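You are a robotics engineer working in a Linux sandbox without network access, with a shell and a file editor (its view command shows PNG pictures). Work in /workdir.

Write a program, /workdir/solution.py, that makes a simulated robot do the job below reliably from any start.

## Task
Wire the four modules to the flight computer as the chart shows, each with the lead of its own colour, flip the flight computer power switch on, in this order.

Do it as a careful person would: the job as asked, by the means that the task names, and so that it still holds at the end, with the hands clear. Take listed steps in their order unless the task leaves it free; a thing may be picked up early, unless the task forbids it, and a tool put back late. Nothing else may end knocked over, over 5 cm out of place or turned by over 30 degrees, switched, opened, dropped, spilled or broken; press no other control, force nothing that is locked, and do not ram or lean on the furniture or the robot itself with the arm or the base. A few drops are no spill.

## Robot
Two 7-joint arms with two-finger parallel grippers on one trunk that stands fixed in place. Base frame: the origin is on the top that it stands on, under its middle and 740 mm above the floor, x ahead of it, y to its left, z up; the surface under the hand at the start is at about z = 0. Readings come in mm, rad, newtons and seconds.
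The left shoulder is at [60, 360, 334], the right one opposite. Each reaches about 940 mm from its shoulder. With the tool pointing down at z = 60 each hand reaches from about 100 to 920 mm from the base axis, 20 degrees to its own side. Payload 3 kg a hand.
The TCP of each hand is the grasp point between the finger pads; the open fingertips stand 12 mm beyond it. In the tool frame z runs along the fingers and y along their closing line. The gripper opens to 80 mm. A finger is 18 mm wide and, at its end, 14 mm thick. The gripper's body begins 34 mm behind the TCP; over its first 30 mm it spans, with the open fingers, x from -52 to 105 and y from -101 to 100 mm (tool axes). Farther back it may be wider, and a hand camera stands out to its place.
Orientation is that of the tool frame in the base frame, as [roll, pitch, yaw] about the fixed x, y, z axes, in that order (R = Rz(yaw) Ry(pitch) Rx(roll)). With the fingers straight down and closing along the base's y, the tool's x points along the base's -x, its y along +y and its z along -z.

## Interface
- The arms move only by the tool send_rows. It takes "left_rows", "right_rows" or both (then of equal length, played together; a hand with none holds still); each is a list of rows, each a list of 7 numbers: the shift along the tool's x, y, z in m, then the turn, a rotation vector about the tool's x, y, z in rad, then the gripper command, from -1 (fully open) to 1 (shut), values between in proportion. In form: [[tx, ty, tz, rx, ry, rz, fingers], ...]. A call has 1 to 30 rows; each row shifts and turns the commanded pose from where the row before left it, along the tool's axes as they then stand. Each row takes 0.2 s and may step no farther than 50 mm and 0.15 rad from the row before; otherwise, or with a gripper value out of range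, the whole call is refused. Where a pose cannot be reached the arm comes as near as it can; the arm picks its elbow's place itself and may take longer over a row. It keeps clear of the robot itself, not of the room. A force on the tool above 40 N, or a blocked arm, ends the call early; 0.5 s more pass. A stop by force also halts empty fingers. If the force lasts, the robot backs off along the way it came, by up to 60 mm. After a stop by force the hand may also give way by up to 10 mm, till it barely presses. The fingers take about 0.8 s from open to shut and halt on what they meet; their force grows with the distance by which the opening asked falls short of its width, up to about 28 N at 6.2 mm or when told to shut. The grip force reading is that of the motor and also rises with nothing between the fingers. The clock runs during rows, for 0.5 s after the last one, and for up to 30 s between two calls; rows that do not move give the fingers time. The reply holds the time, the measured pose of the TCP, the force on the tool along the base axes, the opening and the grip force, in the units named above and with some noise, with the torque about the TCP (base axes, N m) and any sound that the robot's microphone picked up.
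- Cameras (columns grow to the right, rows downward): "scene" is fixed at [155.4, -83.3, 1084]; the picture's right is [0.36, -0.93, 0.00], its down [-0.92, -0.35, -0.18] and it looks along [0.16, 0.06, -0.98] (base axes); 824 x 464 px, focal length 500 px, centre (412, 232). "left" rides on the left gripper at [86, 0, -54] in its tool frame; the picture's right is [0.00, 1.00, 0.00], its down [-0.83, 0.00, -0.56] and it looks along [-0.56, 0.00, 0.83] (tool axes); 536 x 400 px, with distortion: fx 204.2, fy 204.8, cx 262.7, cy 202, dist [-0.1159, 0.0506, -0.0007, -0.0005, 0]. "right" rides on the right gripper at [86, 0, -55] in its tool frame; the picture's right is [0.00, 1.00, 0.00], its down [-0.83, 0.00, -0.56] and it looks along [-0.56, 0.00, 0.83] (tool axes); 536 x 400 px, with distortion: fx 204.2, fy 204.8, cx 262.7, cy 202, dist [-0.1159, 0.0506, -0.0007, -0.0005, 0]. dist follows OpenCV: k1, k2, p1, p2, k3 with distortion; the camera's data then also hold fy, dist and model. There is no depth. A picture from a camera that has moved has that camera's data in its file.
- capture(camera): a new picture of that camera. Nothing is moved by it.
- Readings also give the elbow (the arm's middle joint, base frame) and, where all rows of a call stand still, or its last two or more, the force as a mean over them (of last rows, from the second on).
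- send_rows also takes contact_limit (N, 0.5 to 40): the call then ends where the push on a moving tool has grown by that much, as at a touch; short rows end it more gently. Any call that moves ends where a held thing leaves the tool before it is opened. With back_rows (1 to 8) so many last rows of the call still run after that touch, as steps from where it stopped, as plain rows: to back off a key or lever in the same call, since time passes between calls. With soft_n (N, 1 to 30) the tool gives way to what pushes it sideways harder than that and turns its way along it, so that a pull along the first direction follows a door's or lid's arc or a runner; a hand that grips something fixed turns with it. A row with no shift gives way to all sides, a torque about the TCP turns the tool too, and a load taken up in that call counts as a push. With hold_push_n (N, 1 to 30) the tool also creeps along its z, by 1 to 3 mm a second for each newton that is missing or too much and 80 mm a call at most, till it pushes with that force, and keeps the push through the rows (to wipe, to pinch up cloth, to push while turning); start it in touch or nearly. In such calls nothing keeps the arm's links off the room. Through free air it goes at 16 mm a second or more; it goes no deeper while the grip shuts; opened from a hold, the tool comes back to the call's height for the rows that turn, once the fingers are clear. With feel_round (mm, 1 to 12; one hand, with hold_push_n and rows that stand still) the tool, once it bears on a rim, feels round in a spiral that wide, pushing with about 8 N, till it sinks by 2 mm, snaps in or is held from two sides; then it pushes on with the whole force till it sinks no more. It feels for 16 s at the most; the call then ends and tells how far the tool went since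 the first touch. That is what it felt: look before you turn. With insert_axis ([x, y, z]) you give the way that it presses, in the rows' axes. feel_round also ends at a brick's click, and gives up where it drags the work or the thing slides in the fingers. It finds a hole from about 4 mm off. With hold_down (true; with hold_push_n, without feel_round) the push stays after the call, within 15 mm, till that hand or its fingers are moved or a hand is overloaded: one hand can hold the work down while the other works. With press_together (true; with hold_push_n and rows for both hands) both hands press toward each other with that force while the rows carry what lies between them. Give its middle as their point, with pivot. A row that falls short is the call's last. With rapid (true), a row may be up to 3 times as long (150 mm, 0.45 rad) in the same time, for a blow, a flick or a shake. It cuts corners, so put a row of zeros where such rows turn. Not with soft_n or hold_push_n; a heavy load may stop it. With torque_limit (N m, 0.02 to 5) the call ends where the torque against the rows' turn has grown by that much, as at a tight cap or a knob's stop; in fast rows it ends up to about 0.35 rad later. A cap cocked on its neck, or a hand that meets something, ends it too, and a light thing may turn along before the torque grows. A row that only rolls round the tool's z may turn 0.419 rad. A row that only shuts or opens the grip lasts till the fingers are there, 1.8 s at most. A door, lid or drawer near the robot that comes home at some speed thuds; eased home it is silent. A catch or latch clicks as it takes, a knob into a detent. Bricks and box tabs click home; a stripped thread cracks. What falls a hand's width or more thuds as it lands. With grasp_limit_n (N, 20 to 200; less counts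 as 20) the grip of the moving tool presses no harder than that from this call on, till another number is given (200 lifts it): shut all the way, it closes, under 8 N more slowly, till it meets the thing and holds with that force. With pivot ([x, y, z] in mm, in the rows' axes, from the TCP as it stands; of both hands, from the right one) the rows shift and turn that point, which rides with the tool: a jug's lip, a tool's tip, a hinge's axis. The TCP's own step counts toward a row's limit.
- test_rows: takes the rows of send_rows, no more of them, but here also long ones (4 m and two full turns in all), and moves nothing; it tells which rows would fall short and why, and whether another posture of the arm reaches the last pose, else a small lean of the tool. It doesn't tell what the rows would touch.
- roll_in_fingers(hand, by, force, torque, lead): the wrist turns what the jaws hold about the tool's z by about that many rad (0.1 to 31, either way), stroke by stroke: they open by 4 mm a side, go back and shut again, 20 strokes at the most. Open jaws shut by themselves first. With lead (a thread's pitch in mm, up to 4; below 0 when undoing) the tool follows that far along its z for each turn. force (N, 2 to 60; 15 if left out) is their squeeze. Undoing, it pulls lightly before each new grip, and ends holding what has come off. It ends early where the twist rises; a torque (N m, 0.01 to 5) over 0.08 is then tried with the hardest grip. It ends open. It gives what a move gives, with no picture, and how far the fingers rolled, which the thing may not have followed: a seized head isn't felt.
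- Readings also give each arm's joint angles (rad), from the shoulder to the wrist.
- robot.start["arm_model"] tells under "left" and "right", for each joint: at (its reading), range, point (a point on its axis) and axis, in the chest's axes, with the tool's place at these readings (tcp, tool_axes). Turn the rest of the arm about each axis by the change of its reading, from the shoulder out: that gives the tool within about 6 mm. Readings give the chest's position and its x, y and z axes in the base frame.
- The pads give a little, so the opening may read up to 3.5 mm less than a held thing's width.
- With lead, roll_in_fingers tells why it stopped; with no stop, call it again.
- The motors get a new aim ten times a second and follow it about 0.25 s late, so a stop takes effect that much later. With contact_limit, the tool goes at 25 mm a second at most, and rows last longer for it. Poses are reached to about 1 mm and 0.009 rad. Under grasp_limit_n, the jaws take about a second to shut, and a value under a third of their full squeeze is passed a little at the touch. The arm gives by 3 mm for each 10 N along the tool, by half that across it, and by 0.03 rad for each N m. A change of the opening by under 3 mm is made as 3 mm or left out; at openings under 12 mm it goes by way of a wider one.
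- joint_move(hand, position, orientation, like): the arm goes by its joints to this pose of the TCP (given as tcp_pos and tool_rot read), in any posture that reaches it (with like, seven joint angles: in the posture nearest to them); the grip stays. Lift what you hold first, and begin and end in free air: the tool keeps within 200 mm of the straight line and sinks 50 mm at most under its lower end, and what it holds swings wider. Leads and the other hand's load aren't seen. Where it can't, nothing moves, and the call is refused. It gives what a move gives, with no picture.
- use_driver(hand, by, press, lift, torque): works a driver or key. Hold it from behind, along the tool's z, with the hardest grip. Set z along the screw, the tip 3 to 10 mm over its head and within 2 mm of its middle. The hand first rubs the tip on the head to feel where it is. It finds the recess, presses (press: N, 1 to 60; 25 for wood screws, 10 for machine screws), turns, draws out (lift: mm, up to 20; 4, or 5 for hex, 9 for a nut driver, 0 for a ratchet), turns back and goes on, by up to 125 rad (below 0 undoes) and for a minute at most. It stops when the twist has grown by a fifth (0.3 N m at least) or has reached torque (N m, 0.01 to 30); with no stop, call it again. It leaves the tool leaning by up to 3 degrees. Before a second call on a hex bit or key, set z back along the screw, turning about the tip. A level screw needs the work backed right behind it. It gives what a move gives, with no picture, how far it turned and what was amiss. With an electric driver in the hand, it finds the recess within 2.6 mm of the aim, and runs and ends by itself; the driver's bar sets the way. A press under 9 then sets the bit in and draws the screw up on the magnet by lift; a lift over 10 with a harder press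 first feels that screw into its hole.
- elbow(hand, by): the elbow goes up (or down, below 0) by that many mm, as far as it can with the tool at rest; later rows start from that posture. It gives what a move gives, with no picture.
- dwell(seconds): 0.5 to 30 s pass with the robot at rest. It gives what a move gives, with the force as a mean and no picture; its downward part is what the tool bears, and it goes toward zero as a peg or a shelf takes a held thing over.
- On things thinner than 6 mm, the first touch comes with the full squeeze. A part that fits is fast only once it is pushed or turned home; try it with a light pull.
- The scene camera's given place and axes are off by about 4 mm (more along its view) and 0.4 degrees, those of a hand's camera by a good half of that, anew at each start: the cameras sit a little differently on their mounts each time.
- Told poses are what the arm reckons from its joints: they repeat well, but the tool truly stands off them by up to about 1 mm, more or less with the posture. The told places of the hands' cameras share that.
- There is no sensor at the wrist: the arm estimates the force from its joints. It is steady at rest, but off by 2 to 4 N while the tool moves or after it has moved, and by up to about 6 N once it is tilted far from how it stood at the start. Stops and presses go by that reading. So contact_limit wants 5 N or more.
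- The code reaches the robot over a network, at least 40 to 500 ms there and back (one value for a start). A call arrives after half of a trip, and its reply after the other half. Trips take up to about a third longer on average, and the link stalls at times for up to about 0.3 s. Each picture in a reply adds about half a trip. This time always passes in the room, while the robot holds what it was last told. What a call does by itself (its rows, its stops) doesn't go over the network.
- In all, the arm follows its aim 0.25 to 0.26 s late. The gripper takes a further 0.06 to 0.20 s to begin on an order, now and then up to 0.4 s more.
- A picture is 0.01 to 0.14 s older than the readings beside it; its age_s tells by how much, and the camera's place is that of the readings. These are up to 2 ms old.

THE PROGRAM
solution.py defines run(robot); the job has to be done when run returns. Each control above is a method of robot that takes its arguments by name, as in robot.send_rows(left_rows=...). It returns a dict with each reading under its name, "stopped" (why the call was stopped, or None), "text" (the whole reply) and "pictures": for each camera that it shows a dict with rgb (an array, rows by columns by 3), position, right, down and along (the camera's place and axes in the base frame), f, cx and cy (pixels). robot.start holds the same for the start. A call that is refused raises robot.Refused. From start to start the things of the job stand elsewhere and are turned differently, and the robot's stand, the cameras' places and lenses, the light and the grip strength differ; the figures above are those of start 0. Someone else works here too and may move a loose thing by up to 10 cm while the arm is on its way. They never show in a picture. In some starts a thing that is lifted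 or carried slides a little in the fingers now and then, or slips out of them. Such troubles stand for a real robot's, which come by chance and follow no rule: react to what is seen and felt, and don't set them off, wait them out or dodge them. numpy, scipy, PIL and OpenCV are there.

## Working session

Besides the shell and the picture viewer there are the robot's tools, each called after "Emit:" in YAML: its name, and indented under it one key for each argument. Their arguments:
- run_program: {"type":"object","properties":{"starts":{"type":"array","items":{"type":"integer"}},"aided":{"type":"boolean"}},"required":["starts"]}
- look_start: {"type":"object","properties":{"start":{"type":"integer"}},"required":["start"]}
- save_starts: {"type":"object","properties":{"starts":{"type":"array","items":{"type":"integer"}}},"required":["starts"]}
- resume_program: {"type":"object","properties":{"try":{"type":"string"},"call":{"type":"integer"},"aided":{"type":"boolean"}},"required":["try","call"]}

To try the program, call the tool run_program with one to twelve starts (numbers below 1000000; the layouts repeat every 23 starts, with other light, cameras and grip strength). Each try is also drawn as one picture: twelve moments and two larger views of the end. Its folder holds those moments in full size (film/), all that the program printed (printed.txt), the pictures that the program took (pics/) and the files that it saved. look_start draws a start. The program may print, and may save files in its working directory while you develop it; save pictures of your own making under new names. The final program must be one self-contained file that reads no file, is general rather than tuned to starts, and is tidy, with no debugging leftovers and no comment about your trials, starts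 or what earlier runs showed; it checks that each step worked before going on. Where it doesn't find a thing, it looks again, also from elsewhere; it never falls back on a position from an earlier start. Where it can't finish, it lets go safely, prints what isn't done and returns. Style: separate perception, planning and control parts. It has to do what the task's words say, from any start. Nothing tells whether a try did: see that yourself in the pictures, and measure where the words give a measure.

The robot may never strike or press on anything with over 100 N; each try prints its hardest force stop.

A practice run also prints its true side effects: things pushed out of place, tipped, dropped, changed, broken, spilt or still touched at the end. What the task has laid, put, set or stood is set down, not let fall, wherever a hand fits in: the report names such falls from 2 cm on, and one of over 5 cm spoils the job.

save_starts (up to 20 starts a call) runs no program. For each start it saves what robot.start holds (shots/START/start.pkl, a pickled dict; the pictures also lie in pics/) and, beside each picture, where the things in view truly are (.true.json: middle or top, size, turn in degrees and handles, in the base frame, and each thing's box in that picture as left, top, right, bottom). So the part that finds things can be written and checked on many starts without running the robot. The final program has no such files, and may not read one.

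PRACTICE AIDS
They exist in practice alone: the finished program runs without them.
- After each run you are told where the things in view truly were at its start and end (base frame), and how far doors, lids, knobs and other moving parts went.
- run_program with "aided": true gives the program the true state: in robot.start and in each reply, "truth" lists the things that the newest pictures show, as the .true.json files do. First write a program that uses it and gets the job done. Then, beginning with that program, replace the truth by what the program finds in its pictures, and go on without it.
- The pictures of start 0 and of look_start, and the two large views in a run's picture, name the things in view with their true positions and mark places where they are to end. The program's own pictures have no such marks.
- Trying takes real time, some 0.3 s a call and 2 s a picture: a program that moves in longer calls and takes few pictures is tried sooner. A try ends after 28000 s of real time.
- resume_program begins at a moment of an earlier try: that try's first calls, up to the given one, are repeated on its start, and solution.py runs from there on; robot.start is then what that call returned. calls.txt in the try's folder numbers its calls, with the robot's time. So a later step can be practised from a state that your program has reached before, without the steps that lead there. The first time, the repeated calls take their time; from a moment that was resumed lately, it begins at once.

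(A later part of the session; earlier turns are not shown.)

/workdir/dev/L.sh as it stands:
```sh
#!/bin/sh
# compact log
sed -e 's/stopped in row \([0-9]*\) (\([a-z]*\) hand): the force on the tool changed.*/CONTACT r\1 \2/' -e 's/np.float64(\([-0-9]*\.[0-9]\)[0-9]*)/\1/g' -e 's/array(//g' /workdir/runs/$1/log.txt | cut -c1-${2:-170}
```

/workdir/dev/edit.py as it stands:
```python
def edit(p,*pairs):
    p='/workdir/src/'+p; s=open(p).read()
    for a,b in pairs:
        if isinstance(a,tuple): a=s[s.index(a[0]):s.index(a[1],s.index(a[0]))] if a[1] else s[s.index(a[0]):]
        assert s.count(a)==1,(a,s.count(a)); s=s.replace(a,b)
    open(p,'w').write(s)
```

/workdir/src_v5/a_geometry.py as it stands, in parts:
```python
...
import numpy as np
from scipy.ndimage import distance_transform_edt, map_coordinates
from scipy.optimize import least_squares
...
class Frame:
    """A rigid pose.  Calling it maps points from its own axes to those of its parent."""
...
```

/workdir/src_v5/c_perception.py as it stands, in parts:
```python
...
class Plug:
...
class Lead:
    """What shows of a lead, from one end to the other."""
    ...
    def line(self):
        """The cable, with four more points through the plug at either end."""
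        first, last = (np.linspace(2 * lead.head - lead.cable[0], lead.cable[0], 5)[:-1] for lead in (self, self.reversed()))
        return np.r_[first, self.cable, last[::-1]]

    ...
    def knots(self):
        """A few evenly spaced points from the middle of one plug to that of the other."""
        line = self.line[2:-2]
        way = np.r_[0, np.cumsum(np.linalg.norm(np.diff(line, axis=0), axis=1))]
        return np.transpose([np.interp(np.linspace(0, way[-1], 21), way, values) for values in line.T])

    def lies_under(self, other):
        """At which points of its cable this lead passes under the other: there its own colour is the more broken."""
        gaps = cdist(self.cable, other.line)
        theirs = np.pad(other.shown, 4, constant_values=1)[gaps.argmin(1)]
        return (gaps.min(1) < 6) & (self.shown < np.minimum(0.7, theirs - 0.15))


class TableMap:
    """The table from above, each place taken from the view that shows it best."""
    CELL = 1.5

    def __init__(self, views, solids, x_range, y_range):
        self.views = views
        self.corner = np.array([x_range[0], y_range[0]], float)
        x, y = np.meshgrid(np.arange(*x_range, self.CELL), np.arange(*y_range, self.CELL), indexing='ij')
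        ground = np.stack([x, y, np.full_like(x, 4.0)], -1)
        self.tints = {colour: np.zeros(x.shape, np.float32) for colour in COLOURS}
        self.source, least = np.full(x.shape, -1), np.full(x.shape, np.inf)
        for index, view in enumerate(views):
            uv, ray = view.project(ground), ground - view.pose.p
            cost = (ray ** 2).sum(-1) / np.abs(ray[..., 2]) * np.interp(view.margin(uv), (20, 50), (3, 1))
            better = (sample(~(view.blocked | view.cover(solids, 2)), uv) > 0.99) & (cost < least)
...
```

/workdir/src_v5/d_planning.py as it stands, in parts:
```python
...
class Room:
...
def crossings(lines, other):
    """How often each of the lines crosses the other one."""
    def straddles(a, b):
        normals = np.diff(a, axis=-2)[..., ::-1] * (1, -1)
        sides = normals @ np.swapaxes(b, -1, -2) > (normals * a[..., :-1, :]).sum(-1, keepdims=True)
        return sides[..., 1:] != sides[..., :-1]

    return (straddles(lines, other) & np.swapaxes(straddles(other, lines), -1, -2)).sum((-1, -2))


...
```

Emit:
run_program:
  starts: [37,44,43,40,45,38,33,42,30,31,32,34]
  aided: true

```text
start 37: the program ran to its end; ended at 1103 s after 567 calls; force stops 0; side effects: none; picture: runs/022_start37/film.png
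truly, at the start (base frame, mm): data lead middle [275.0, 117.0, 4.0]; plug middle [384.0, 193.0, 7.0], turned -84.0 degrees; plug middle [410.0, 72.0, 7.0], turned -84.0 degrees; data lead middle [285.0, -207.0, 4.0]; plug middle [420.0, -235.0, 7.0], turned -125.0 degrees; plug middle [342.0, -332.0, 7.0], turned -130.0 degrees; data lead middle [250.0, 246.0, 4.0]; plug middle [338.0, 359.0, 7.0], turned -63.0 degrees; plug middle [379.0, 244.0, 7.0], turned -59.0 degrees; data lead middle [270.0, -154.0, 3.0]; plug middle [347.0, -39.0, 7.0], turned -62.0 degrees; plug middle [407.0, -149.0, 7.0], turned -61.0 degrees; flight computer power switch middle [497.0, -70.0, 72.0], turned to -0.0 degrees (shut 0.0, open 50.0); brushless motor middle [764.0, 262.0, 178.0], turned 70.0 degrees; brushless motor middle [756.0, 182.0, 178.0], turned 110.0 degrees; wiring chart middle [624.0, 0.0, 171.0], turned -90.0 degrees
truly, at the end (base frame, mm): data lead middle [362.0, 131.0, 9.0]; plug middle [440.0, 310.0, 24.0], turned -89.0 degrees; plug middle [440.0, -48.0, 24.0], turned -90.0 degrees; data lead middle [318.0, 133.0, 9.0]; plug middle [440.0, 190.0, 24.0], turned -90.0 degrees; plug middle [440.0, 80.0, 24.0], turned -90.0 degrees; data lead middle [318.0, -138.0, 10.0]; plug middle [440.0, -80.0, 25.0], turned -90.0 degrees; plug middle [440.0, -190.0, 24.0], turned -90.0 degrees; data lead middle [349.0, -146.0, 10.0]; plug middle [440.0, 16.0, 24.0], turned -90.0 degrees; plug middle [441.0, -310.0, 24.0], turned -90.0 degrees; flight computer power switch middle [513.0, -70.0, 72.0], turned to 49.9 degrees (shut 0.0, open 50.0)
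truly, parts that move: flight computer power switch turns from 0 (shut) to 50 (open) degrees: -0 at the start, -0 to 49.9 on the way, 49.9 at the end
Done: all leads are wired and the power is on.

start 44: the program ran to its end; ended at 1149 s after 596 calls; force stops 0; side effects: none; picture: runs/022_start44/film.png
truly, at the start (base frame, mm): data lead middle [279.0, 32.0, 3.0]; plug middle [398.0, 101.0, 7.0], turned -87.0 degrees; plug middle [405.0, -23.0, 7.0], turned -87.0 degrees; data lead middle [334.0, -260.0, 3.0]; plug middle [466.0, -220.0, 7.0], turned -100.0 degrees; plug middle [445.0, -342.0, 7.0], turned -100.0 degrees; data lead middle [167.0, 68.0, 4.0]; plug middle [291.0, 128.0, 7.0], turned -91.0 degrees; plug middle [289.0, 4.0, 7.0], turned -91.0 degrees; data lead middle [201.0, -188.0, 3.0]; plug middle [330.0, -141.0, 7.0], turned -97.0 degrees; plug middle [315.0, -264.0, 7.0], turned -97.0 degrees; flight computer power switch middle [497.0, -170.0, 72.0], turned to -0.0 degrees (shut 0.0, open 50.0); wiring chart middle [624.0, -100.0, 171.0], turned -90.0 degrees; brushless motor middle [764.0, 162.0, 178.0], turned 70.0 degrees
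truly, at the end (base frame, mm): data lead middle [355.0, 31.0, 9.0]; plug middle [440.0, 209.0, 24.0], turned -85.0 degrees; plug middle [439.0, -146.0, 24.0], turned -98.0 degrees; data lead middle [319.0, 27.0, 9.0]; plug middle [440.0, 90.0, 24.0], turned -90.0 degrees; plug middle [440.0, -20.0, 24.0], turned -90.0 degrees; data lead middle [318.0, -238.0, 10.0]; plug middle [440.0, -180.0, 25.0], turned -90.0 degrees; plug middle [440.0, -290.0, 24.0], turned -90.0 degrees; data lead middle [349.0, -245.0, 10.0]; plug middle [440.0, -84.0, 24.0], turned -90.0 degrees; plug middle [440.0, -410.0, 24.0], turned -90.0 degrees; flight computer power switch middle [513.0, -170.0, 72.0], turned to 49.9 degrees (shut 0.0, open 50.0)
truly, parts that move: flight computer power switch turns from 0 (shut) to 50 (open) degrees: -0 at the start, -0 to 49.9 on the way, 49.9 at the end
Done: all leads are wired and the power is on.

start 43: the program ran to its end; ended at 962 s after 546 calls; force stops 0; side effects: none; picture: runs/022_start43/film.png
truly, at the start (base frame, mm): data lead middle [157.0, 7.0, 3.0]; plug middle [259.0, 100.0, 7.0], turned -75.0 degrees; plug middle [292.0, -20.0, 7.0], turned -75.0 degrees; data lead middle [291.0, -170.0, 3.0]; plug middle [428.0, -181.0, 7.0], turned -121.0 degrees; plug middle [364.0, -287.0, 7.0], turned -121.0 degrees; data lead middle [272.0, 437.0, 3.0]; plug middle [409.0, 422.0, 7.0], turned -123.0 degrees; plug middle [342.0, 318.0, 7.0], turned -123.0 degrees; data lead middle [298.0, -74.0, 5.0]; plug middle [386.0, 28.0, 7.0], turned -68.0 degrees; plug middle [433.0, -87.0, 7.0], turned -68.0 degrees; flight computer power switch middle [497.0, -20.0, 72.0], turned to -0.0 degrees (shut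 0.0, open 50.0); brushless motor middle [764.0, 312.0, 178.0], turned 70.0 degrees; wiring chart middle [624.0, 50.0, 171.0], turned -90.0 degrees; servo middle [880.0, 310.0, 179.0], turned 10.0 degrees
truly, at the end (base frame, mm): data lead middle [363.0, 180.0, 9.0]; plug middle [441.0, 360.0, 24.0], turned -90.0 degrees; plug middle [440.0, 2.0, 25.0], turned -91.0 degrees; data lead middle [320.0, 194.0, 9.0]; plug middle [440.0, 240.0, 25.0], turned -89.0 degrees; plug middle [440.0, 130.0, 24.0], turned -90.0 degrees; data lead middle [318.0, -84.0, 11.0]; plug middle [440.0, -30.0, 25.0], turned -90.0 degrees; plug middle [440.0, -140.0, 24.0], turned -90.0 degrees; data lead middle [349.0, -96.0, 9.0]; plug middle [440.0, 66.0, 24.0], turned -90.0 degrees; plug middle [440.0, -260.0, 24.0], turned -91.0 degrees; flight computer power switch middle [513.0, -20.0, 72.0], turned to 49.9 degrees (shut 0.0, open 50.0)
truly, parts that move: flight computer power switch turns from 0 (shut) to 50 (open) degrees: -0 at the start, -0 to 49.9 on the way, 49.9 at the end
Done: all leads are wired and the power is on.

start 40: the program ran to its end; ended at 999 s after 587 calls; force stops 0; side effects: none; picture: runs/022_start40/film.png
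truly, at the start (base frame, mm): data lead middle [374.0, 32.0, 3.0]; plug middle [449.0, 148.0, 7.0], turned -60.0 degrees; plug middle [512.0, 41.0, 7.0], turned -60.0 degrees; data lead middle [249.0, -440.0, 3.0]; plug middle [317.0, -321.0, 7.0], turned -57.0 degrees; plug middle [386.0, -424.0, 7.0], turned -57.0 degrees; data lead middle [172.0, 186.0, 3.0]; plug middle [292.0, 254.0, 7.0], turned -87.0 degrees; plug middle [298.0, 130.0, 7.0], turned -87.0 degrees; data lead middle [237.0, -131.0, 3.0]; plug middle [372.0, -158.0, 7.0], turned -128.0 degrees; plug middle [295.0, -256.0, 7.0], turned -128.0 degrees; flight computer power switch middle [497.0, -170.0, 72.0], turned to -0.0 degrees (shut 0.0, open 50.0); brushless motor middle [764.0, 162.0, 178.0], turned 70.0 degrees; wiring chart middle [624.0, -100.0, 171.0], turned -90.0 degrees; servo middle [880.0, 160.0, 179.0], turned 10.0 degrees
truly, at the end (base frame, mm): data lead middle [362.0, 30.0, 8.0]; plug middle [440.0, 210.0, 23.0], turned -89.0 degrees; plug middle [440.0, -148.0, 24.0], turned -90.0 degrees; data lead middle [318.0, 28.0, 9.0]; plug middle [440.0, 90.0, 24.0], turned -90.0 degrees; plug middle [440.0, -20.0, 23.0], turned -90.0 degrees; data lead middle [318.0, -238.0, 11.0]; plug middle [440.0, -180.0, 25.0], turned -90.0 degrees; plug middle [440.0, -290.0, 24.0], turned -90.0 degrees; data lead middle [348.0, -245.0, 10.0]; plug middle [440.0, -84.0, 24.0], turned -90.0 degrees; plug middle [440.0, -410.0, 24.0], turned -91.0 degrees; flight computer power switch middle [513.0, -170.0, 72.0], turned to 49.9 degrees (shut 0.0, open 50.0)
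truly, parts that move: flight computer power switch turns from 0 (shut) to 50 (open) degrees: -0 at the start, -0 to 49.9 on the way, 49.9 at the end
Done: all leads are wired and the power is on.

start 45: the program ran to its end; ended at 1012 s after 597 calls; force stops 0; side effects: none; picture: runs/022_start45/film.png
truly, at the start (base frame, mm): data lead middle [244.0, 119.0, 3.0]; plug middle [382.0, 126.0, 7.0], turned -114.0 degrees; plug middle [332.0, 13.0, 7.0], turned -114.0 degrees; data lead middle [153.0, -181.0, 3.0]; plug middle [275.0, -118.0, 7.0], turned -90.0 degrees; plug middle [276.0, -242.0, 7.0], turned -90.0 degrees; data lead middle [356.0, 250.0, 3.0]; plug middle [461.0, 339.0, 7.0], turned -76.0 degrees; plug middle [490.0, 219.0, 7.0], turned -76.0 degrees; data lead middle [230.0, 23.0, 4.0]; plug middle [359.0, 70.0, 7.0], turned -96.0 degrees; plug middle [345.0, -53.0, 7.0], turned -96.0 degrees; flight computer power switch middle [497.0, 30.0, 72.0], turned to -0.0 degrees (shut 0.0, open 50.0); brushless motor middle [764.0, 362.0, 178.0], turned 70.0 degrees; wiring chart middle [624.0, 100.0, 171.0], turned -90.0 degrees; brushless motor middle [756.0, 282.0, 178.0], turned 110.0 degrees
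truly, at the end (base frame, mm): data lead middle [363.0, 230.0, 9.0]; plug middle [440.0, 410.0, 24.0], turned -90.0 degrees; plug middle [440.0, 52.0, 24.0], turned -90.0 degrees; data lead middle [319.0, 230.0, 9.0]; plug middle [440.0, 290.0, 24.0], turned -90.0 degrees; plug middle [440.0, 180.0, 24.0], turned -90.0 degrees; data lead middle [318.0, -42.0, 8.0]; plug middle [440.0, 20.0, 25.0], turned -90.0 degrees; plug middle [440.0, -90.0, 22.0], turned -89.0 degrees; data lead middle [345.0, -51.0, 13.0]; plug middle [440.0, 114.0, 24.0], turned -85.0 degrees; plug middle [440.0, -210.0, 24.0], turned -90.0 degrees; flight computer power switch middle [513.0, 30.0, 72.0], turned to 49.9 degrees (shut 0.0, open 50.0)
truly, parts that move: flight computer power switch turns from 0 (shut) to 50 (open) degrees: -0 at the start, -0 to 49.9 on the way, 49.9 at the end
Done: all leads are wired and the power is on.

start 38: the program ran to its end; ended at 880 s after 515 calls; force stops 0; side effects: none; picture: runs/022_start38/film.png
truly, at the start (base frame, mm): data lead middle [287.0, 88.0, 3.0]; plug middle [414.0, 142.0, 7.0], turned -94.0 degrees; plug middle [406.0, 18.0, 7.0], turned -94.0 degrees; data lead middle [288.0, -203.0, 3.0]; plug middle [397.0, -108.0, 7.0], turned -82.0 degrees; plug middle [414.0, -231.0, 7.0], turned -82.0 degrees; data lead middle [212.0, 139.0, 4.0]; plug middle [322.0, 222.0, 7.0], turned -80.0 degrees; plug middle [344.0, 100.0, 7.0], turned -80.0 degrees; data lead middle [193.0, -70.0, 3.0]; plug middle [308.0, 6.0, 7.0], turned -83.0 degrees; plug middle [322.0, -118.0, 7.0], turned -83.0 degrees; flight computer power switch middle [497.0, -70.0, 72.0], turned to -0.0 degrees (shut 0.0, open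 50.0); propeller middle [880.0, -210.0, 168.0], turned -2.0 degrees; propeller middle [880.0, -150.0, 168.0], turned 3.0 degrees; wiring chart middle [624.0, 0.0, 171.0], turned -90.0 degrees
truly, at the end (base frame, mm): data lead middle [362.0, 131.0, 9.0]; plug middle [440.0, 310.0, 24.0], turned -89.0 degrees; plug middle [440.0, -48.0, 24.0], turned -91.0 degrees; data lead middle [320.0, 119.0, 10.0]; plug middle [440.0, 190.0, 24.0], turned -90.0 degrees; plug middle [440.0, 80.0, 24.0], turned -90.0 degrees; data lead middle [318.0, -138.0, 11.0]; plug middle [440.0, -80.0, 25.0], turned -90.0 degrees; plug middle [440.0, -190.0, 24.0], turned -90.0 degrees; data lead middle [348.0, -147.0, 10.0]; plug middle [440.0, 16.0, 24.0], turned -89.0 degrees; plug middle [440.0, -310.0, 24.0], turned -91.0 degrees; flight computer power switch middle [513.0, -70.0, 72.0], turned to 49.9 degrees (shut 0.0, open 50.0)
truly, parts that move: flight computer power switch turns from 0 (shut) to 50 (open) degrees: -0 at the start, -0 to 49.9 on the way, 49.9 at the end
Done: all leads are wired and the power is on.

start 33: the program ran to its end; ended at 927 s after 528 calls; force stops 0; side effects: none; picture: runs/022_start33/film.png
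truly, at the start (base frame, mm): data lead middle [223.0, 73.0, 3.0]; plug middle [326.0, 165.0, 7.0], turned -75.0 degrees; plug middle [358.0, 45.0, 7.0], turned -75.0 degrees; data lead middle [259.0, -380.0, 3.0]; plug middle [352.0, -278.0, 7.0], turned -69.0 degrees; plug middle [396.0, -394.0, 7.0], turned -69.0 degrees; data lead middle [301.0, 145.0, 4.0]; plug middle [395.0, 245.0, 7.0], turned -70.0 degrees; plug middle [437.0, 128.0, 7.0], turned -70.0 degrees; data lead middle [295.0, -201.0, 3.0]; plug middle [412.0, -130.0, 7.0], turned -85.0 degrees; plug middle [422.0, -254.0, 7.0], turned -85.0 degrees; flight computer power switch middle [497.0, -70.0, 72.0], turned to -0.0 degrees (shut 0.0, open 50.0); brushless motor middle [764.0, 262.0, 178.0], turned 70.0 degrees; brushless motor middle [756.0, 182.0, 178.0], turned 110.0 degrees; wiring chart middle [624.0, 0.0, 171.0], turned -90.0 degrees
truly, at the end (base frame, mm): data lead middle [362.0, 130.0, 9.0]; plug middle [440.0, 310.0, 24.0], turned -90.0 degrees; plug middle [440.0, -48.0, 24.0], turned -90.0 degrees; data lead middle [318.0, 131.0, 8.0]; plug middle [440.0, 190.0, 24.0], turned -90.0 degrees; plug middle [440.0, 80.0, 23.0], turned -90.0 degrees; data lead middle [318.0, -138.0, 10.0]; plug middle [440.0, -81.0, 24.0], turned -89.0 degrees; plug middle [440.0, -190.0, 24.0], turned -90.0 degrees; data lead middle [348.0, -145.0, 9.0]; plug middle [440.0, 16.0, 24.0], turned -90.0 degrees; plug middle [440.0, -310.0, 24.0], turned -90.0 degrees; flight computer power switch middle [513.0, -70.0, 72.0], turned to 49.9 degrees (shut 0.0, open 50.0)
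truly, parts that move: flight computer power switch turns from 0 (shut) to 50 (open) degrees: -0 at the start, -0 to 49.9 on the way, 49.9 at the end
Done: all leads are wired and the power is on.

start 42: the program ran to its end; ended at 1130 s after 617 calls; force stops 0; side effects: none; picture: runs/022_start42/film.png
truly, at the start (base frame, mm): data lead middle [203.0, 67.0, 4.0]; plug middle [332.0, 114.0, 7.0], turned -97.0 degrees; plug middle [318.0, -9.0, 7.0], turned -96.0 degrees; data lead middle [346.0, -258.0, 3.0]; plug middle [459.0, -180.0, 7.0], turned -82.0 degrees; plug middle [476.0, -303.0, 7.0], turned -82.0 degrees; data lead middle [319.0, 279.0, 3.0]; plug middle [444.0, 336.0, 7.0], turned -92.0 degrees; plug middle [439.0, 212.0, 7.0], turned -92.0 degrees; data lead middle [280.0, -37.0, 3.0]; plug middle [409.0, 9.0, 7.0], turned -97.0 degrees; plug middle [393.0, -114.0, 7.0], turned -97.0 degrees; flight computer power switch middle [497.0, -120.0, 72.0], turned to -0.0 degrees (shut 0.0, open 50.0); brushless motor middle [764.0, 212.0, 178.0], turned 70.0 degrees; wiring chart middle [623.0, -63.0, 171.0], turned -90.0 degrees; servo middle [880.0, 210.0, 179.0], turned 10.0 degrees
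truly, at the end (base frame, mm): data lead middle [361.0, 79.0, 9.0]; plug middle [440.0, 259.0, 24.0], turned -87.0 degrees; plug middle [440.0, -98.0, 24.0], turned -90.0 degrees; data lead middle [318.0, 85.0, 9.0]; plug middle [440.0, 140.0, 24.0], turned -90.0 degrees; plug middle [440.0, 30.0, 24.0], turned -90.0 degrees; data lead middle [318.0, -186.0, 11.0]; plug middle [440.0, -130.0, 25.0], turned -90.0 degrees; plug middle [440.0, -240.0, 24.0], turned -90.0 degrees; data lead middle [348.0, -197.0, 9.0]; plug middle [440.0, -35.0, 23.0], turned -88.0 degrees; plug middle [440.0, -360.0, 24.0], turned -90.0 degrees; flight computer power switch middle [513.0, -120.0, 72.0], turned to 49.9 degrees (shut 0.0, open 50.0)
truly, parts that move: flight computer power switch turns from 0 (shut) to 50 (open) degrees: -0 at the start, -0 to 49.9 on the way, 49.9 at the end
Done: all leads are wired and the power is on.

start 30: the program ran to its end; ended at 1837 s after 1269 calls; force stops 0; side effects: none; picture: runs/022_start30/film.png
truly, at the start (base frame, mm): data lead middle [211.0, 156.0, 5.0]; plug middle [337.0, 211.0, 7.0], turned -93.0 degrees; plug middle [331.0, 87.0, 7.0], turned -91.0 degrees; data lead middle [256.0, -223.0, 3.0]; plug middle [386.0, -178.0, 7.0], turned -98.0 degrees; plug middle [369.0, -301.0, 7.0], turned -98.0 degrees; data lead middle [268.0, 203.0, 3.0]; plug middle [372.0, 311.0, 7.0], turned -68.0 degrees; plug middle [387.0, 192.0, 7.0], turned -61.0 degrees; data lead middle [289.0, 69.0, 3.0]; plug middle [427.0, 63.0, 7.0], turned -117.0 degrees; plug middle [366.0, -44.0, 7.0], turned -120.0 degrees; flight computer power switch middle [497.0, -20.0, 72.0], turned to -0.0 degrees (shut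 0.0, open 50.0); wiring chart middle [624.0, 50.0, 171.0], turned -90.0 degrees; brushless motor middle [756.0, 232.0, 178.0], turned 110.0 degrees; propeller middle [880.0, -160.0, 168.0], turned -2.0 degrees
truly, at the end (base frame, mm): data lead middle [362.0, 184.0, 8.0]; plug middle [440.0, 360.0, 24.0], turned -90.0 degrees; plug middle [440.0, 3.0, 24.0], turned -93.0 degrees; data lead middle [320.0, 176.0, 8.0]; plug middle [440.0, 240.0, 24.0], turned -90.0 degrees; plug middle [441.0, 130.0, 24.0], turned -90.0 degrees; data lead middle [411.0, -19.0, 15.0]; plug middle [440.0, -140.0, 24.0], turned -90.0 degrees; plug middle [332.0, 144.0, 10.0], turned 77.0 degrees; data lead middle [391.0, -69.0, 14.0]; plug middle [367.0, 160.0, 9.0], turned 1.0 degrees; plug middle [440.0, -260.0, 24.0], turned -91.0 degrees; flight computer power switch middle [497.0, -20.0, 72.0], turned to -0.0 degrees (shut 0.0, open 50.0)
truly, parts that move: flight computer power switch turns from 0 (shut) to 50 (open) degrees: -0 at the start, -0 to -0 on the way, -0 at the end
Not done: the green lead is not in port F.
Not done: the blue lead is not in port C.
Not done: the power is not on.

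start 31: the program ran to its end; ended at 1085 s after 614 calls; force stops 0; side effects: none; picture: runs/022_start31/film.png
truly, at the start (base frame, mm): data lead middle [276.0, -28.0, 3.0]; plug middle [395.0, 40.0, 7.0], turned -87.0 degrees; plug middle [402.0, -83.0, 7.0], turned -87.0 degrees; data lead middle [134.0, -152.0, 3.0]; plug middle [270.0, -136.0, 7.0], turned -110.0 degrees; plug middle [227.0, -253.0, 7.0], turned -110.0 degrees; data lead middle [277.0, 293.0, 3.0]; plug middle [369.0, 396.0, 7.0], turned -69.0 degrees; plug middle [414.0, 280.0, 7.0], turned -69.0 degrees; data lead middle [353.0, -162.0, 3.0]; plug middle [488.0, -121.0, 7.0], turned -106.0 degrees; plug middle [455.0, -241.0, 7.0], turned -106.0 degrees; flight computer power switch middle [497.0, -70.0, 72.0], turned to -0.0 degrees (shut 0.0, open 50.0); brushless motor middle [764.0, 262.0, 178.0], turned 70.0 degrees; wiring chart middle [624.0, 0.0, 171.0], turned -90.0 degrees; sanding stick middle [845.0, 105.0, 167.0], turned 3.0 degrees
truly, at the end (base frame, mm): data lead middle [360.0, 121.0, 9.0]; plug middle [439.0, 307.0, 24.0], turned -82.0 degrees; plug middle [440.0, -48.0, 24.0], turned -90.0 degrees; data lead middle [318.0, 137.0, 10.0]; plug middle [440.0, 190.0, 24.0], turned -90.0 degrees; plug middle [440.0, 80.0, 24.0], turned -90.0 degrees; data lead middle [318.0, -136.0, 11.0]; plug middle [440.0, -80.0, 25.0], turned -90.0 degrees; plug middle [440.0, -190.0, 24.0], turned -90.0 degrees; data lead middle [350.0, -151.0, 9.0]; plug middle [440.0, 16.0, 24.0], turned -90.0 degrees; plug middle [440.0, -310.0, 24.0], turned -90.0 degrees; flight computer power switch middle [513.0, -70.0, 72.0], turned to 49.9 degrees (shut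 0.0, open 50.0)
truly, parts that move: flight computer power switch turns from 0 (shut) to 50 (open) degrees: -0 at the start, -0 to 49.9 on the way, 49.9 at the end
Done: all leads are wired and the power is on.

start 32: the program ran to its end; ended at 852 s after 491 calls; force stops 0; side effects: none; picture: runs/022_start32/film.png
truly, at the start (base frame, mm): data lead middle [196.0, 164.0, 3.0]; plug middle [316.0, 230.0, 7.0], turned -88.0 degrees; plug middle [321.0, 106.0, 7.0], turned -88.0 degrees; data lead middle [157.0, -178.0, 3.0]; plug middle [279.0, -115.0, 7.0], turned -89.0 degrees; plug middle [281.0, -239.0, 7.0], turned -89.0 degrees; data lead middle [299.0, 380.0, 3.0]; plug middle [422.0, 440.0, 7.0], turned -91.0 degrees; plug middle [421.0, 316.0, 7.0], turned -91.0 degrees; data lead middle [243.0, -52.0, 3.0]; plug middle [340.0, 36.0, 7.0], turned -70.0 degrees; plug middle [383.0, -81.0, 7.0], turned -70.0 degrees; flight computer power switch middle [497.0, 30.0, 72.0], turned to -0.0 degrees (shut 0.0, open 50.0); wiring chart middle [624.0, 100.0, 171.0], turned -90.0 degrees; brushless motor middle [764.0, 362.0, 178.0], turned 70.0 degrees; brushless motor middle [756.0, 282.0, 178.0], turned 110.0 degrees
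truly, at the end (base frame, mm): data lead middle [363.0, 230.0, 9.0]; plug middle [440.0, 410.0, 24.0], turned -90.0 degrees; plug middle [440.0, 52.0, 24.0], turned -90.0 degrees; data lead middle [319.0, 227.0, 9.0]; plug middle [440.0, 290.0, 24.0], turned -90.0 degrees; plug middle [440.0, 180.0, 24.0], turned -90.0 degrees; data lead middle [318.0, -36.0, 11.0]; plug middle [440.0, 20.0, 25.0], turned -90.0 degrees; plug middle [440.0, -90.0, 24.0], turned -90.0 degrees; data lead middle [348.0, -44.0, 10.0]; plug middle [440.0, 116.0, 24.0], turned -90.0 degrees; plug middle [440.0, -210.0, 24.0], turned -90.0 degrees; flight computer power switch middle [513.0, 30.0, 72.0], turned to 49.9 degrees (shut 0.0, open 50.0)
truly, parts that move: flight computer power switch turns from 0 (shut) to 50 (open) degrees: -0 at the start, -0 to 49.9 on the way, 49.9 at the end
Done: all leads are wired and the power is on.

start 34: the program ran to its end; ended at 1028 s after 642 calls; force stops 0; side effects: none; picture: runs/022_start34/film.png
truly, at the start (base frame, mm): data lead middle [151.0, -27.0, 3.0]; plug middle [265.0, 45.0, 8.0], turned -89.0 degrees; plug middle [280.0, -72.0, 7.0], turned -80.0 degrees; data lead middle [330.0, -274.0, 3.0]; plug middle [465.0, -251.0, 7.0], turned -108.0 degrees; plug middle [428.0, -370.0, 7.0], turned -108.0 degrees; data lead middle [168.0, 109.0, 4.0]; plug middle [235.0, 230.0, 7.0], turned -56.0 degrees; plug middle [304.0, 127.0, 7.0], turned -58.0 degrees; data lead middle [244.0, -94.0, 4.0]; plug middle [362.0, -26.0, 7.0], turned -86.0 degrees; plug middle [370.0, -150.0, 7.0], turned -86.0 degrees; flight computer power switch middle [497.0, -70.0, 72.0], turned to -0.0 degrees (shut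 0.0, open 50.0); brushless motor middle [764.0, 262.0, 178.0], turned 70.0 degrees; red servo horn middle [880.0, 189.0, 202.0], turned to 32.0 degrees (shut -60.0, open 60.0); servo middle [870.0, 190.0, 179.0], turned -8.0 degrees
truly, at the end (base frame, mm): data lead middle [362.0, 130.0, 9.0]; plug middle [440.0, 310.0, 24.0], turned -89.0 degrees; plug middle [440.0, -48.0, 24.0], turned -91.0 degrees; data lead middle [318.0, 133.0, 10.0]; plug middle [440.0, 190.0, 24.0], turned -90.0 degrees; plug middle [440.0, 80.0, 24.0], turned -90.0 degrees; data lead middle [319.0, -141.0, 11.0]; plug middle [440.0, -80.0, 25.0], turned -90.0 degrees; plug middle [440.0, -190.0, 24.0], turned -90.0 degrees; data lead middle [349.0, -145.0, 9.0]; plug middle [440.0, 16.0, 24.0], turned -90.0 degrees; plug middle [441.0, -310.0, 24.0], turned -90.0 degrees; flight computer power switch middle [513.0, -70.0, 72.0], turned to 49.9 degrees (shut 0.0, open 50.0)
truly, parts that move: flight computer power switch turns from 0 (shut) to 50 (open) degrees: -0 at the start, -0 to 49.9 on the way, 49.9 at the end; red servo horn turns from -60 (shut) to 60 (open) degrees: 32 at the start, 32 to 32 on the way, 32 at the end
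Done: all leads are wired and the power is on.
```

```bash
cd /workdir; dev/S.sh 022_start30 40 | sed 's/\( t!\)\{3,\}/ t!!!/g' | cut -c1-190
```

```text
#46 yL -146 [386 -179] -6 [290 -226] 
#68 rR -38 [331 87] -1 [290 -51] 
#94 rL 4 [289 -51] -25 E 0.14 |pOK
#123 bL 218 [340 110] -33 D [302 64]
#147 bR -222 [364 -45] -30 [315 -76] 
#169 bL -290 [408 48] -18 [364 24] .28
#193 bL 233 [352 38] -37 D [314 25]
#215 bR -221 [337 -81] -30 [315 -126] 
#242 gL 44 [370 309] 28 [364 349] -0.28 |SB#244 plug does not lie free where it 
#254 rL 8 [333 202] 45 red-m 0.28 |pOK
#284 bR 0 [314 -125] -28 blue-m 0 c302 |p[-8.3 -0.3 -1 ] |fOK
#315 gR -128 [365 262] 60 [314 274] .28 |pk 0.65 False |SB#323 fingers did not close on lead al
#338 gR 301 [373 210] 20 D [238 170] <#347 heard: pop>
#368 rR 107 [334 267] 23 [372 149] 
#390 bs gR 358 [220 124] -78 D [141 137] |pz 14.7
#415 rL 8 [371 151] -9 red-m 0.28 |pOK
#441 gL 310 [178 26] -59 D [138 19]
#465 bR 265 [228 -62] 65 D [283 -84]
#488 gL 317 [181 -23] -58 D [143 -37]
#510 gL 287 [201 -75]  D [182 -110]
#533 bL 291 [206 -166] -62 D [266 -171]
#556 gL 297 [180 -92] -29 D [140 -92]
#579 bL 268 [202 -141] -78 D [262 -150] t!
#602 bL 363 [233 -212] -77 D [293 -203]
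#624 bL 355 [239 -121] -73 D [201 -134]
#646 bL 297 [225 -178] -63 D [305 -172]
#669 gL 311 [180 -82] -38 D [143 -97]
#692 bL 269 [229 -87] 60 D [289 -95]
#714 gL 315 [175 -100] -39 D [138 -114]
#735 bL 317 [229 -160] -70 D [269 -159]
#758 bL 361 [246 -138] -64 D [209 -153]
#780 bL 326 [232 -198] -64 D [291 -190]
#801 bL 312 [241 -175] -69 D [301 -167]
#823 yL 49 [282 -268] -15 yellow-m 0.28 |pOK
#849 ys yL 371 [280 64] -85 D [320 65] c860
#873 yR 325 [302 85] -77 D [258 126]
#897 yL 0 [270 -98] -93 A 0 |SB#904 fingers did not close on lead al
#918 yL 291 [257 15] -78 D [296 26] c929
#941 yL 0 [282 -85] -98 A 0 |SB#943 plug does not lie free where it 
#954 yL 281 [271 24] -69 D [331 20] c958 |SB#958 left arm was stopped on its way
#971 yL 277 [274 12] -51 D [334 7] |pz 15.0 c983
#995 yL 0 [340 -84] -77 A 0 |pOK
#1021 gR 0 [234 86] 112 green-m 0 |pOK g! |SB#1056 green lead is out of reach g! |SB#1069 green lead is out of reach g! |SB#1082 green lead is out of reach g! |SB#1095 green lead is out of r
```

```bash
cd /workdir && python3 dev/t2.py 022_start30:46,123,242,315,338,368,441,533,823,1021,1056,1260 2>&1 | cut -c1-200
```

```text
022_start30 40 2.2s 72 {'r': 335, 'b': 1391, 'y': 388, 'g': 1578} y -145L [386, -179]/-6 [290.0, -226.0] 8/0 | y -137L [386, -179]/-6 [290.0, -226.0] 8/-0.28 | y -137L [386, -179]/-6 [290.0, -226.0] 8
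022_start30 117 1.8s 40 {'r': 513, 'b': 1408, 'y': 15, 'g': 1162} b 218L [340, 110]/-32 drag [302.0, 63.0] | b 202L [392, 80]/-7 drag [333.0, 65.0] | b 208L [353, 102]/-31 drag [302.0, 71.0] | b 221R 
022_start30 235 1.7s 47 {'r': 643, 'b': 1341, 'y': 17, 'g': 1194} b 228L [360, 33]/-32 drag [330.0, 85.0] | b 233R [360, 33]/-32 drag [330.0, 85.0] | b 209L [341, 55]/-53 drag [292.0, 89.0] | b 214R [
022_start30 309 1.2s 33 {'b': 512, 'y': 13, 'g': 1379} g -125R [365, 262]/61 [314.0, 274.0] 8/0.28 | g 282L [341, 45]/42 drag [305.0, 93.0] | g 289L [334, 31]/84 drag [299.0, 80.0] | g 270R [334, 31]/
022_start30 332 1.6s 48 {'b': 521, 'y': 14, 'g': 1569} g 294R [373, 210]/21 drag [238.0, 170.0] | g 300R [364, 196]/31 drag [212.0, 146.0] | g 314L [373, 210]/21 drag [228.0, 103.0] | g 332L [364, 196
022_start30 355 1.5s 42 {'r': 559, 'b': 665, 'g': 1509} g -185R [404, 217]/22 [289.0, 274.0] 8/0.28 | g -9L [404, 217]/22 [389.0, 99.0] 8/0.28 | g 466R [271, 164]/25 drag [153.0, 138.0] | g 509R [283,
022_start30 435 1.7s 48 {'b': 456, 'y': 17, 'g': 1146} g 225R [238, 155]/28 drag [150.0, 109.0] | g 221R [225, 148]/29 drag [166.0, 140.0] | g 228R [200, 132]/38 drag [141.0, 123.0] | g 224R [212, 141
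022_start30 527 1.0s 37 {'b': 499, 'y': 178, 'g': 1073} g -47R [259, 122]/52 [214.0, 148.0] 8/0 | g -39R [259, 122]/52 [214.0, 148.0] 8/0.28 | g -39R [259, 122]/52 [214.0, 148.0] 8/-0.28 | g 12L [259,
022_start30 817 0.7s 28 {'b': 472, 'y': 71, 'g': 1223} g -181R [293, 21]/88 [340.0, -26.0] 8/0 | g -179L [293, 21]/88 [340.0, -26.0] 8/0 | g -172R [293, 21]/88 [340.0, -26.0] 8/0.28 | g -172R [293, 21
022_start30 1015 0.8s 12 {'b': 467, 'g': 1307} g 489R [333, -52]/-21 drag [308.0, -82.0] | g 498R [321, -44]/-34 drag [293.0, -73.0] | g 504R [308, -35]/-37 drag [279.0, -62.0] | g 510R [297, -26]/-43
022_start30 1045 0.1s 0 {'b': 652, 'g': 1651} 
022_start30 1254 0.1s 0 {'b': 644, 'g': 1626} 
```

View /workdir/v/a.png

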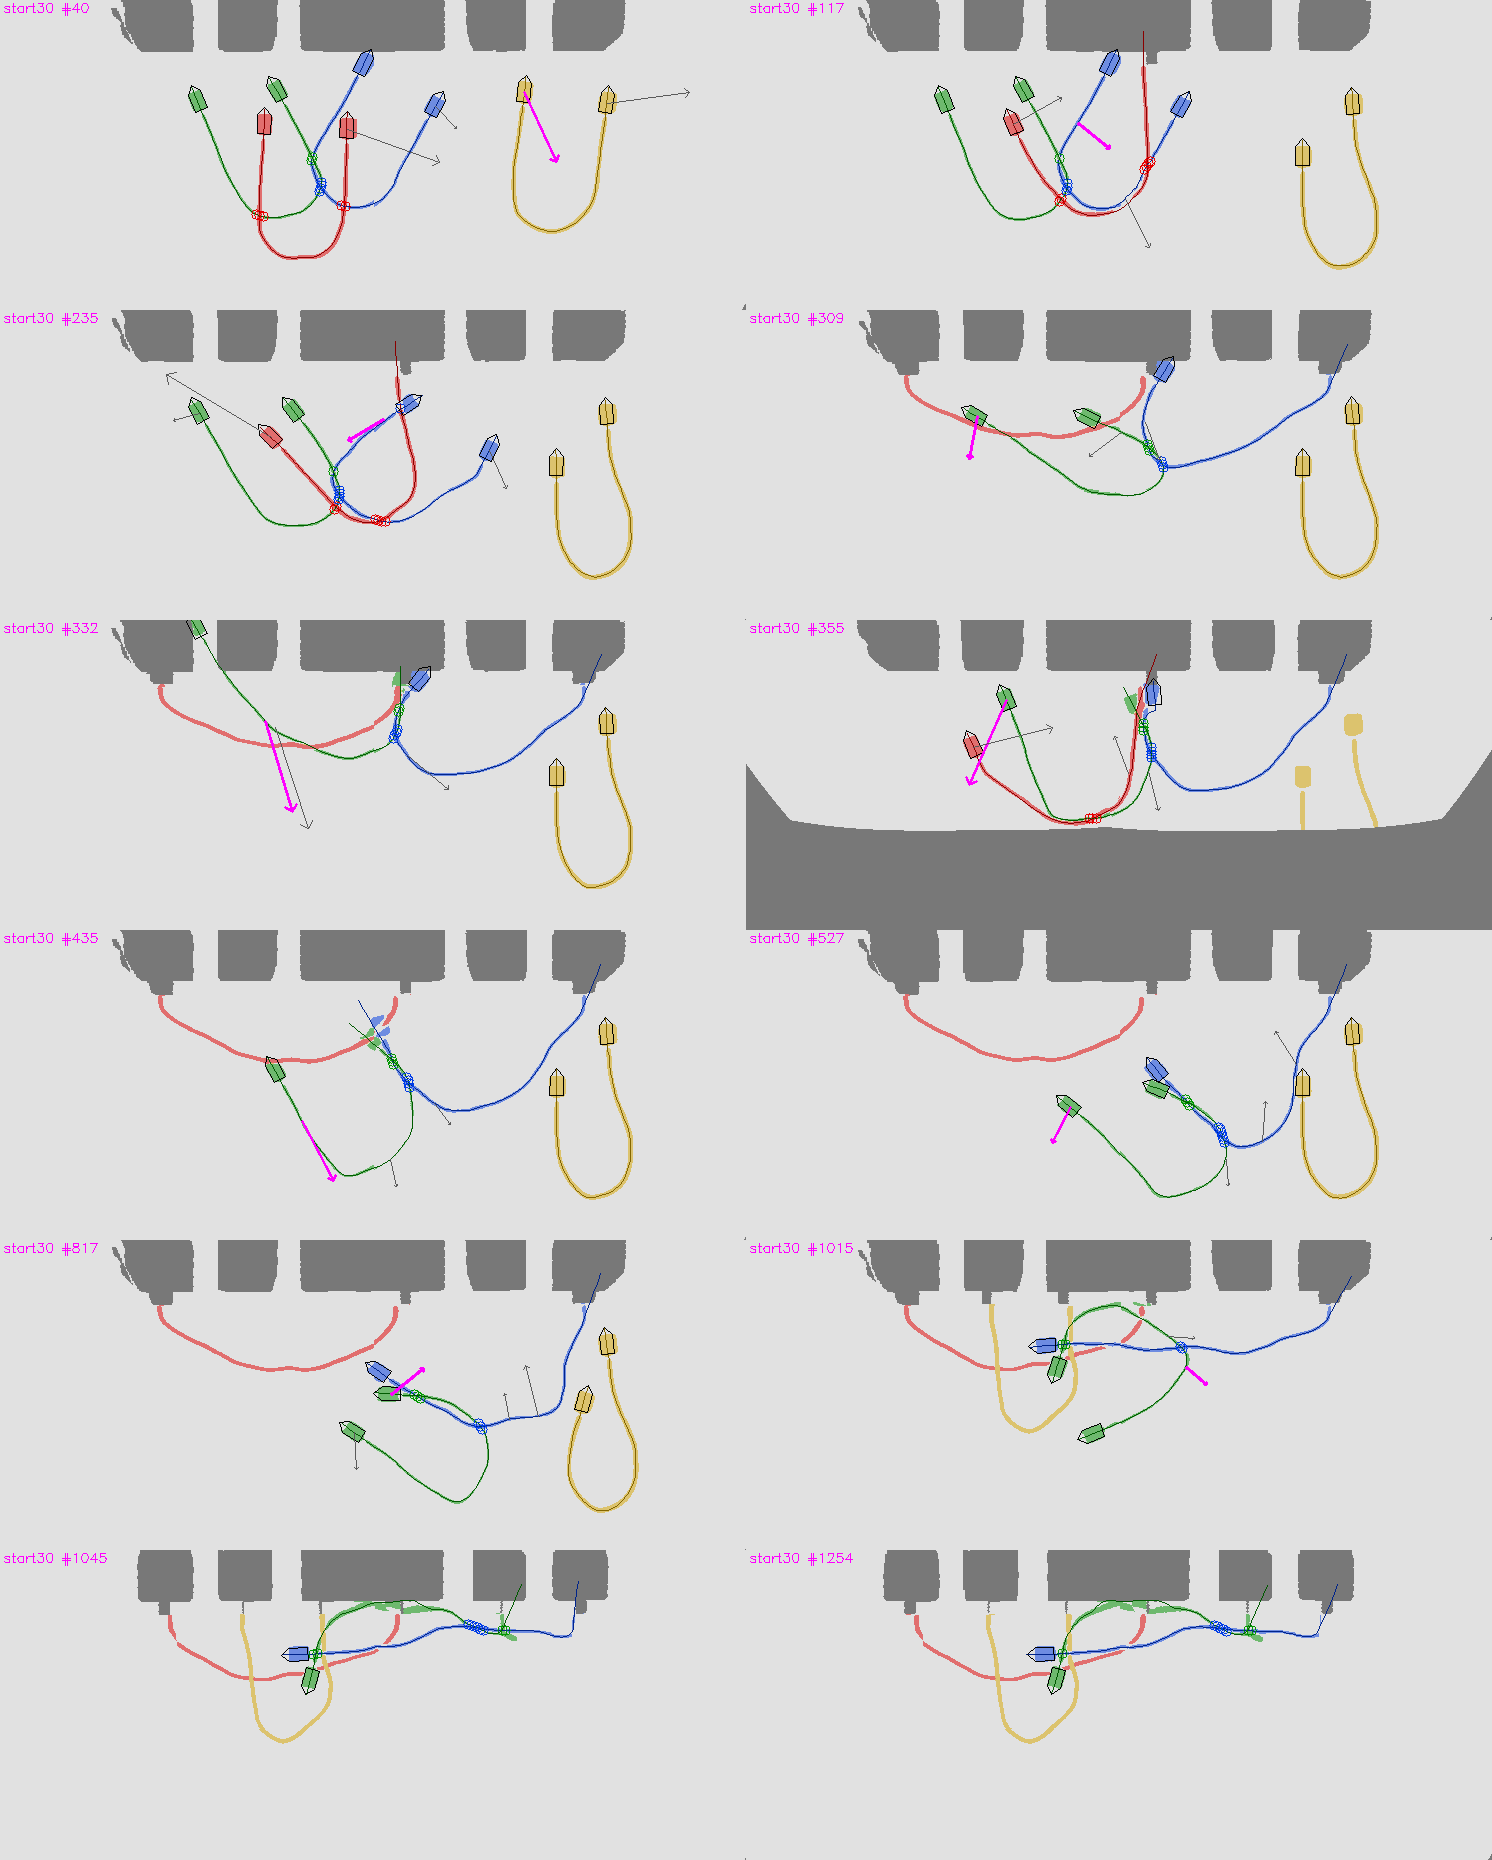

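```bash
cd /workdir && sed -i "s#^def one(d):#__name__='__main__'\ndef one(d):#" dev/w0.py && time python3 dev/w0.py '022*' '021*' '019*' '018_start[0-2]' | tr '\n' ';'; ls runs/020_start18/
```

```text
022_start30 7;022_start31 7;022_start32 7;022_start33 7;022_start34 7;022_start37 7;022_start38 7;022_start40 7;022_start42 7;022_start43 7;022_start44 7;022_start45 7;021_start10 7;021_start14 7;021_start15 7;021_start16 7;021_start19 7;021_start17 skip (20, 'send_rows');021_start20 7;021_start21 7;021_start22 7;021_start4 7;021_start6 7;019_start10 7;021_start7 7;019_start11 7;019_start12 7;019_start13 7;019_start14 7;019_start3 7;019_start4 7;019_start5 7;019_start6 7;019_start7 7;019_start8 7;019_start9 7;018_start0 7;018_start1 7;018_start2 7;calls.txt
film
film.png
log.txt
pics
printed.txt
rec.pkl
setup.pkl
solution.py
real	3m21.222s
user	6m9.909s
sys	0m15.653s
```

```bash
cd /workdir && python3 - <<'E'
exec(open('/workdir/dev/edit.py').read())
edit('c_perception.py',
('''        return (gaps.min(1) < 6) & (self.shown < np.minimum(0.7, theirs - 0.15))
''','''        return (gaps.min(1) < 6) & (self.shown < np.minimum(0.7, theirs - 0.15))

    def underpasses(self, other):
        """How often this lead passes under the other from that one's left, less how often from its right."""
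        gaps, total = cdist(self.cable, other.line), 0
        nearest = gaps.argmin(1)
        lefts = np.gradient(other.line, axis=0)[nearest, ::-1] * (-1, 1)
        sides = np.pad(np.sign(((self.cable - other.line[nearest]) * lefts).sum(1)), 1, 'edge')
        layers = self.lies_under(other).astype(int) - np.pad(other.lies_under(self), 4)[nearest]
        for touch, in find_objects(label(gaps.min(1) < 8)[0]):
            before, after = sides[touch.start], sides[touch.stop + 1]
            passes = [layer for layer, _ in itertools.groupby(filter(None, layers[touch]))]
            if len(passes) % 2 != (before != after):
                passes = passes[:-1]
            total += sum(before * (-1) ** k for k, layer in enumerate(passes) if layer > 0)
        return total
'''))
edit('a_geometry.py',("from scipy.ndimage import distance_transform_edt, map_coordinates","from scipy.ndimage import distance_transform_edt, find_objects, label, map_coordinates"))
edit('d_planning.py',
('''    """How often each of the lines crosses the other one."""''','''    """Where the links of each line cross those of the other one: 1 from its left, -1 from its right."""'''),
("        return sides[..., 1:] != sides[..., :-1]\n","        return np.diff(sides.astype(np.int8))\n"),
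("    return (straddles(lines, other) & np.swapaxes(straddles(other, lines), -1, -2)).sum((-1, -2))\n","    return np.abs(straddles(lines, other)) * np.swapaxes(straddles(other, lines), -1, -2)\n"))
E
cat > dev/w1.py <<'E'
exec(open('/workdir/dev/lib.py').read())
def load(d):
    y0,S=pickle.load(open(f'/workdir/runs/{d}/traces.pkl','rb'))
    return y0,[(n,{c:Lead(l['cable'],[p and Plug(Frame(p[0],p[1]),p[2],p[3]) for p in l['plugs']],l['shown'],l['whole']) for c,l in L.items()}) for n,L in S]
def desc(L):
    out=[]
    for a,b in itertools.combinations(L,2):
        X=crossings(L[a].knots[None],L[b].knots)[0]; S,N=X.sum(),abs(X).sum(); U,V=int(L[a].underpasses(L[b])),int(L[b].underpasses(L[a]))
        if N or U or V: out.append(f"{a[0]}{b[0]}{N}"+('H' if U*V else '<' if U else '>' if V else '')+('' if S==U-V else f'?{S},{U},{V}'))
    return ' '.join(out) or '-'
if 'w1' in sys.argv[0]:
    D=sorted((f.split('/')[-2] for f in glob.glob('/workdir/runs/*/traces.pkl')),key=lambda d:(int(d.split('start')[1])%23,d))
    for d in D: print(int(d.split('start')[1])%23,d[1:3],' | '.join(desc(L) for n,L in load(d)[1][:5]))
E
python3 dev/w1.py
```

```text
0 18 - | rg1< rb0H gb1> | gb3?1,0,0 | ry1?1,0,0 yb2 gb3?-1,0,0 | gb3?1,0,0
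1 18 - | - | rg1< | rg1< | gb1?-1,0,0
2 18 - | - | rg1< | rg1< gb1> | rg1< gb1>
3 19 rb1< | rg1?-1,0,0 rb1< gb2 | rg1?-1,0,0 rb1< gb2 | gb2 | gb1>
4 19 - | ry2 | ry1< | ry1< rg2<?0,1,0 yg2>?0,0,1 gb2 | ry1< rg2<?0,1,0 yg2>?0,0,1 gb2
4 21 - | - | - | - | -
5 19 rb1> | gb1> | gb1> | gb1> | gb1>
6 19 - | - | ry1< yb1> | - | ry1<
6 21 - | - | - | - | -
7 19 rg1> rb1> gb2H | ry1< rb1> yb2 | ry1< rg1> rb1> yg1> yb2 gb2H | ry1< rg1> rb1> yg1> yb2 gb2H | ry1< rg1> rb1> yg3> gb2H
7 21 rg1> rb1> gb2H | rg1> rb1> gb2H | rg1> gb2H | gb2H | gb1<
7 22 rg1> rb1> gb2H | rg1> rb1> gb2H | rg1> gb2H | rg1> rb1> gb2H | rg1> rb3> gb2H
8 19 yb0>?0,0,-1 | - | - | rg2 yg2<?0,1,0 gb1> | rg2 yg2 gb1>
8 22 yb0>?0,0,1 | yb0>?0,0,1 | yb0>?0,0,1 | yb1< | yb1<
9 19 - | rg1?-1,0,0 gb1> | - | gb1> | yg2 yb1> gb0H
9 22 - | - | - | - | -
10 19 rg1< | rg1< | rg1< gb1> | gb1> | yg2 yb2 gb1>
10 21 rg1< | - | - | - | -
10 22 rg1< | rg0<?0,1,0 | rg0<?0,1,0 | rg0<?0,-1,0 | -
11 19 - | - | yb1> | - | rg3H rb1> gb1>
11 22 rg2H rb1< | rg2H rb1?-1,0,0 | rg2H rb1?-1,0,0 | rg2H rb1?1,0,0 yb2 | rg2H
12 19 - | rg1?-1,0,0 gb1> | rg1> gb1> | gb1> | yg2 yb1?-1,0,0 gb1>
13 19 - | rg1> | rg1> gb1> | rg1> rb1> | ry2 rg1?1,0,0 yg2 yb1?-1,0,0
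14 19 rg2H yb2H | rg4H yb2<?0,-1,0 gb1> | rg6H yb2 gb1> | rg5H?1,3,3 rb2 yb2H gb2<?0,1,0 | ry2 rg5> rb6<?0,-1,0 yg2 yb2H gb4H?0,-1,-2
14 21 rg2H yb2H | rg2H yb2H | rg2H yb2H | rg2 yb2H | rg2H yb2H
14 22 rg2 yb2H | rg2H yb2H | rg2H yb2H | rg2H yb2H | rg2H yb2H
15 21 rg1?-1,0,0 | - | - | - | rg0<?0,1,0
15 22 rg1?-1,0,0 | rg1> | rg1< | - | rg0<?0,-1,0
16 21 rg1> rb2 | rg1> | rg1?-1,0,0 | rg1?-1,0,0 | rg1?1,0,0
17 22 - | - | - | - | -
19 21 rb1> | rb1> | rb1> | - | rb1<
19 22 rb1> | rb1> | rb1> | rb1> | -
20 21 rb1< yb2 | rb1< yb2 | rb1< yb2 | rb2 gb1?-1,0,0 | rb2 gb1?-1,0,0
20 22 rb1< yb2 | rb1< yb1< | yb1< | yb1< | yb1<
21 21 rg1?-1,0,0 yb1< | rg1?1,0,0 yb1< | rg1> yb1?1,0,0 | rg1?-1,0,0 yb1< | yb1<
21 22 rg1< yb1< | yb1< | yb1< | yb1?-1,0,0 | yb1<
22 21 rb1< | rb1< | - | - | -
22 22 rb1< | rb1< | - | - | -
```

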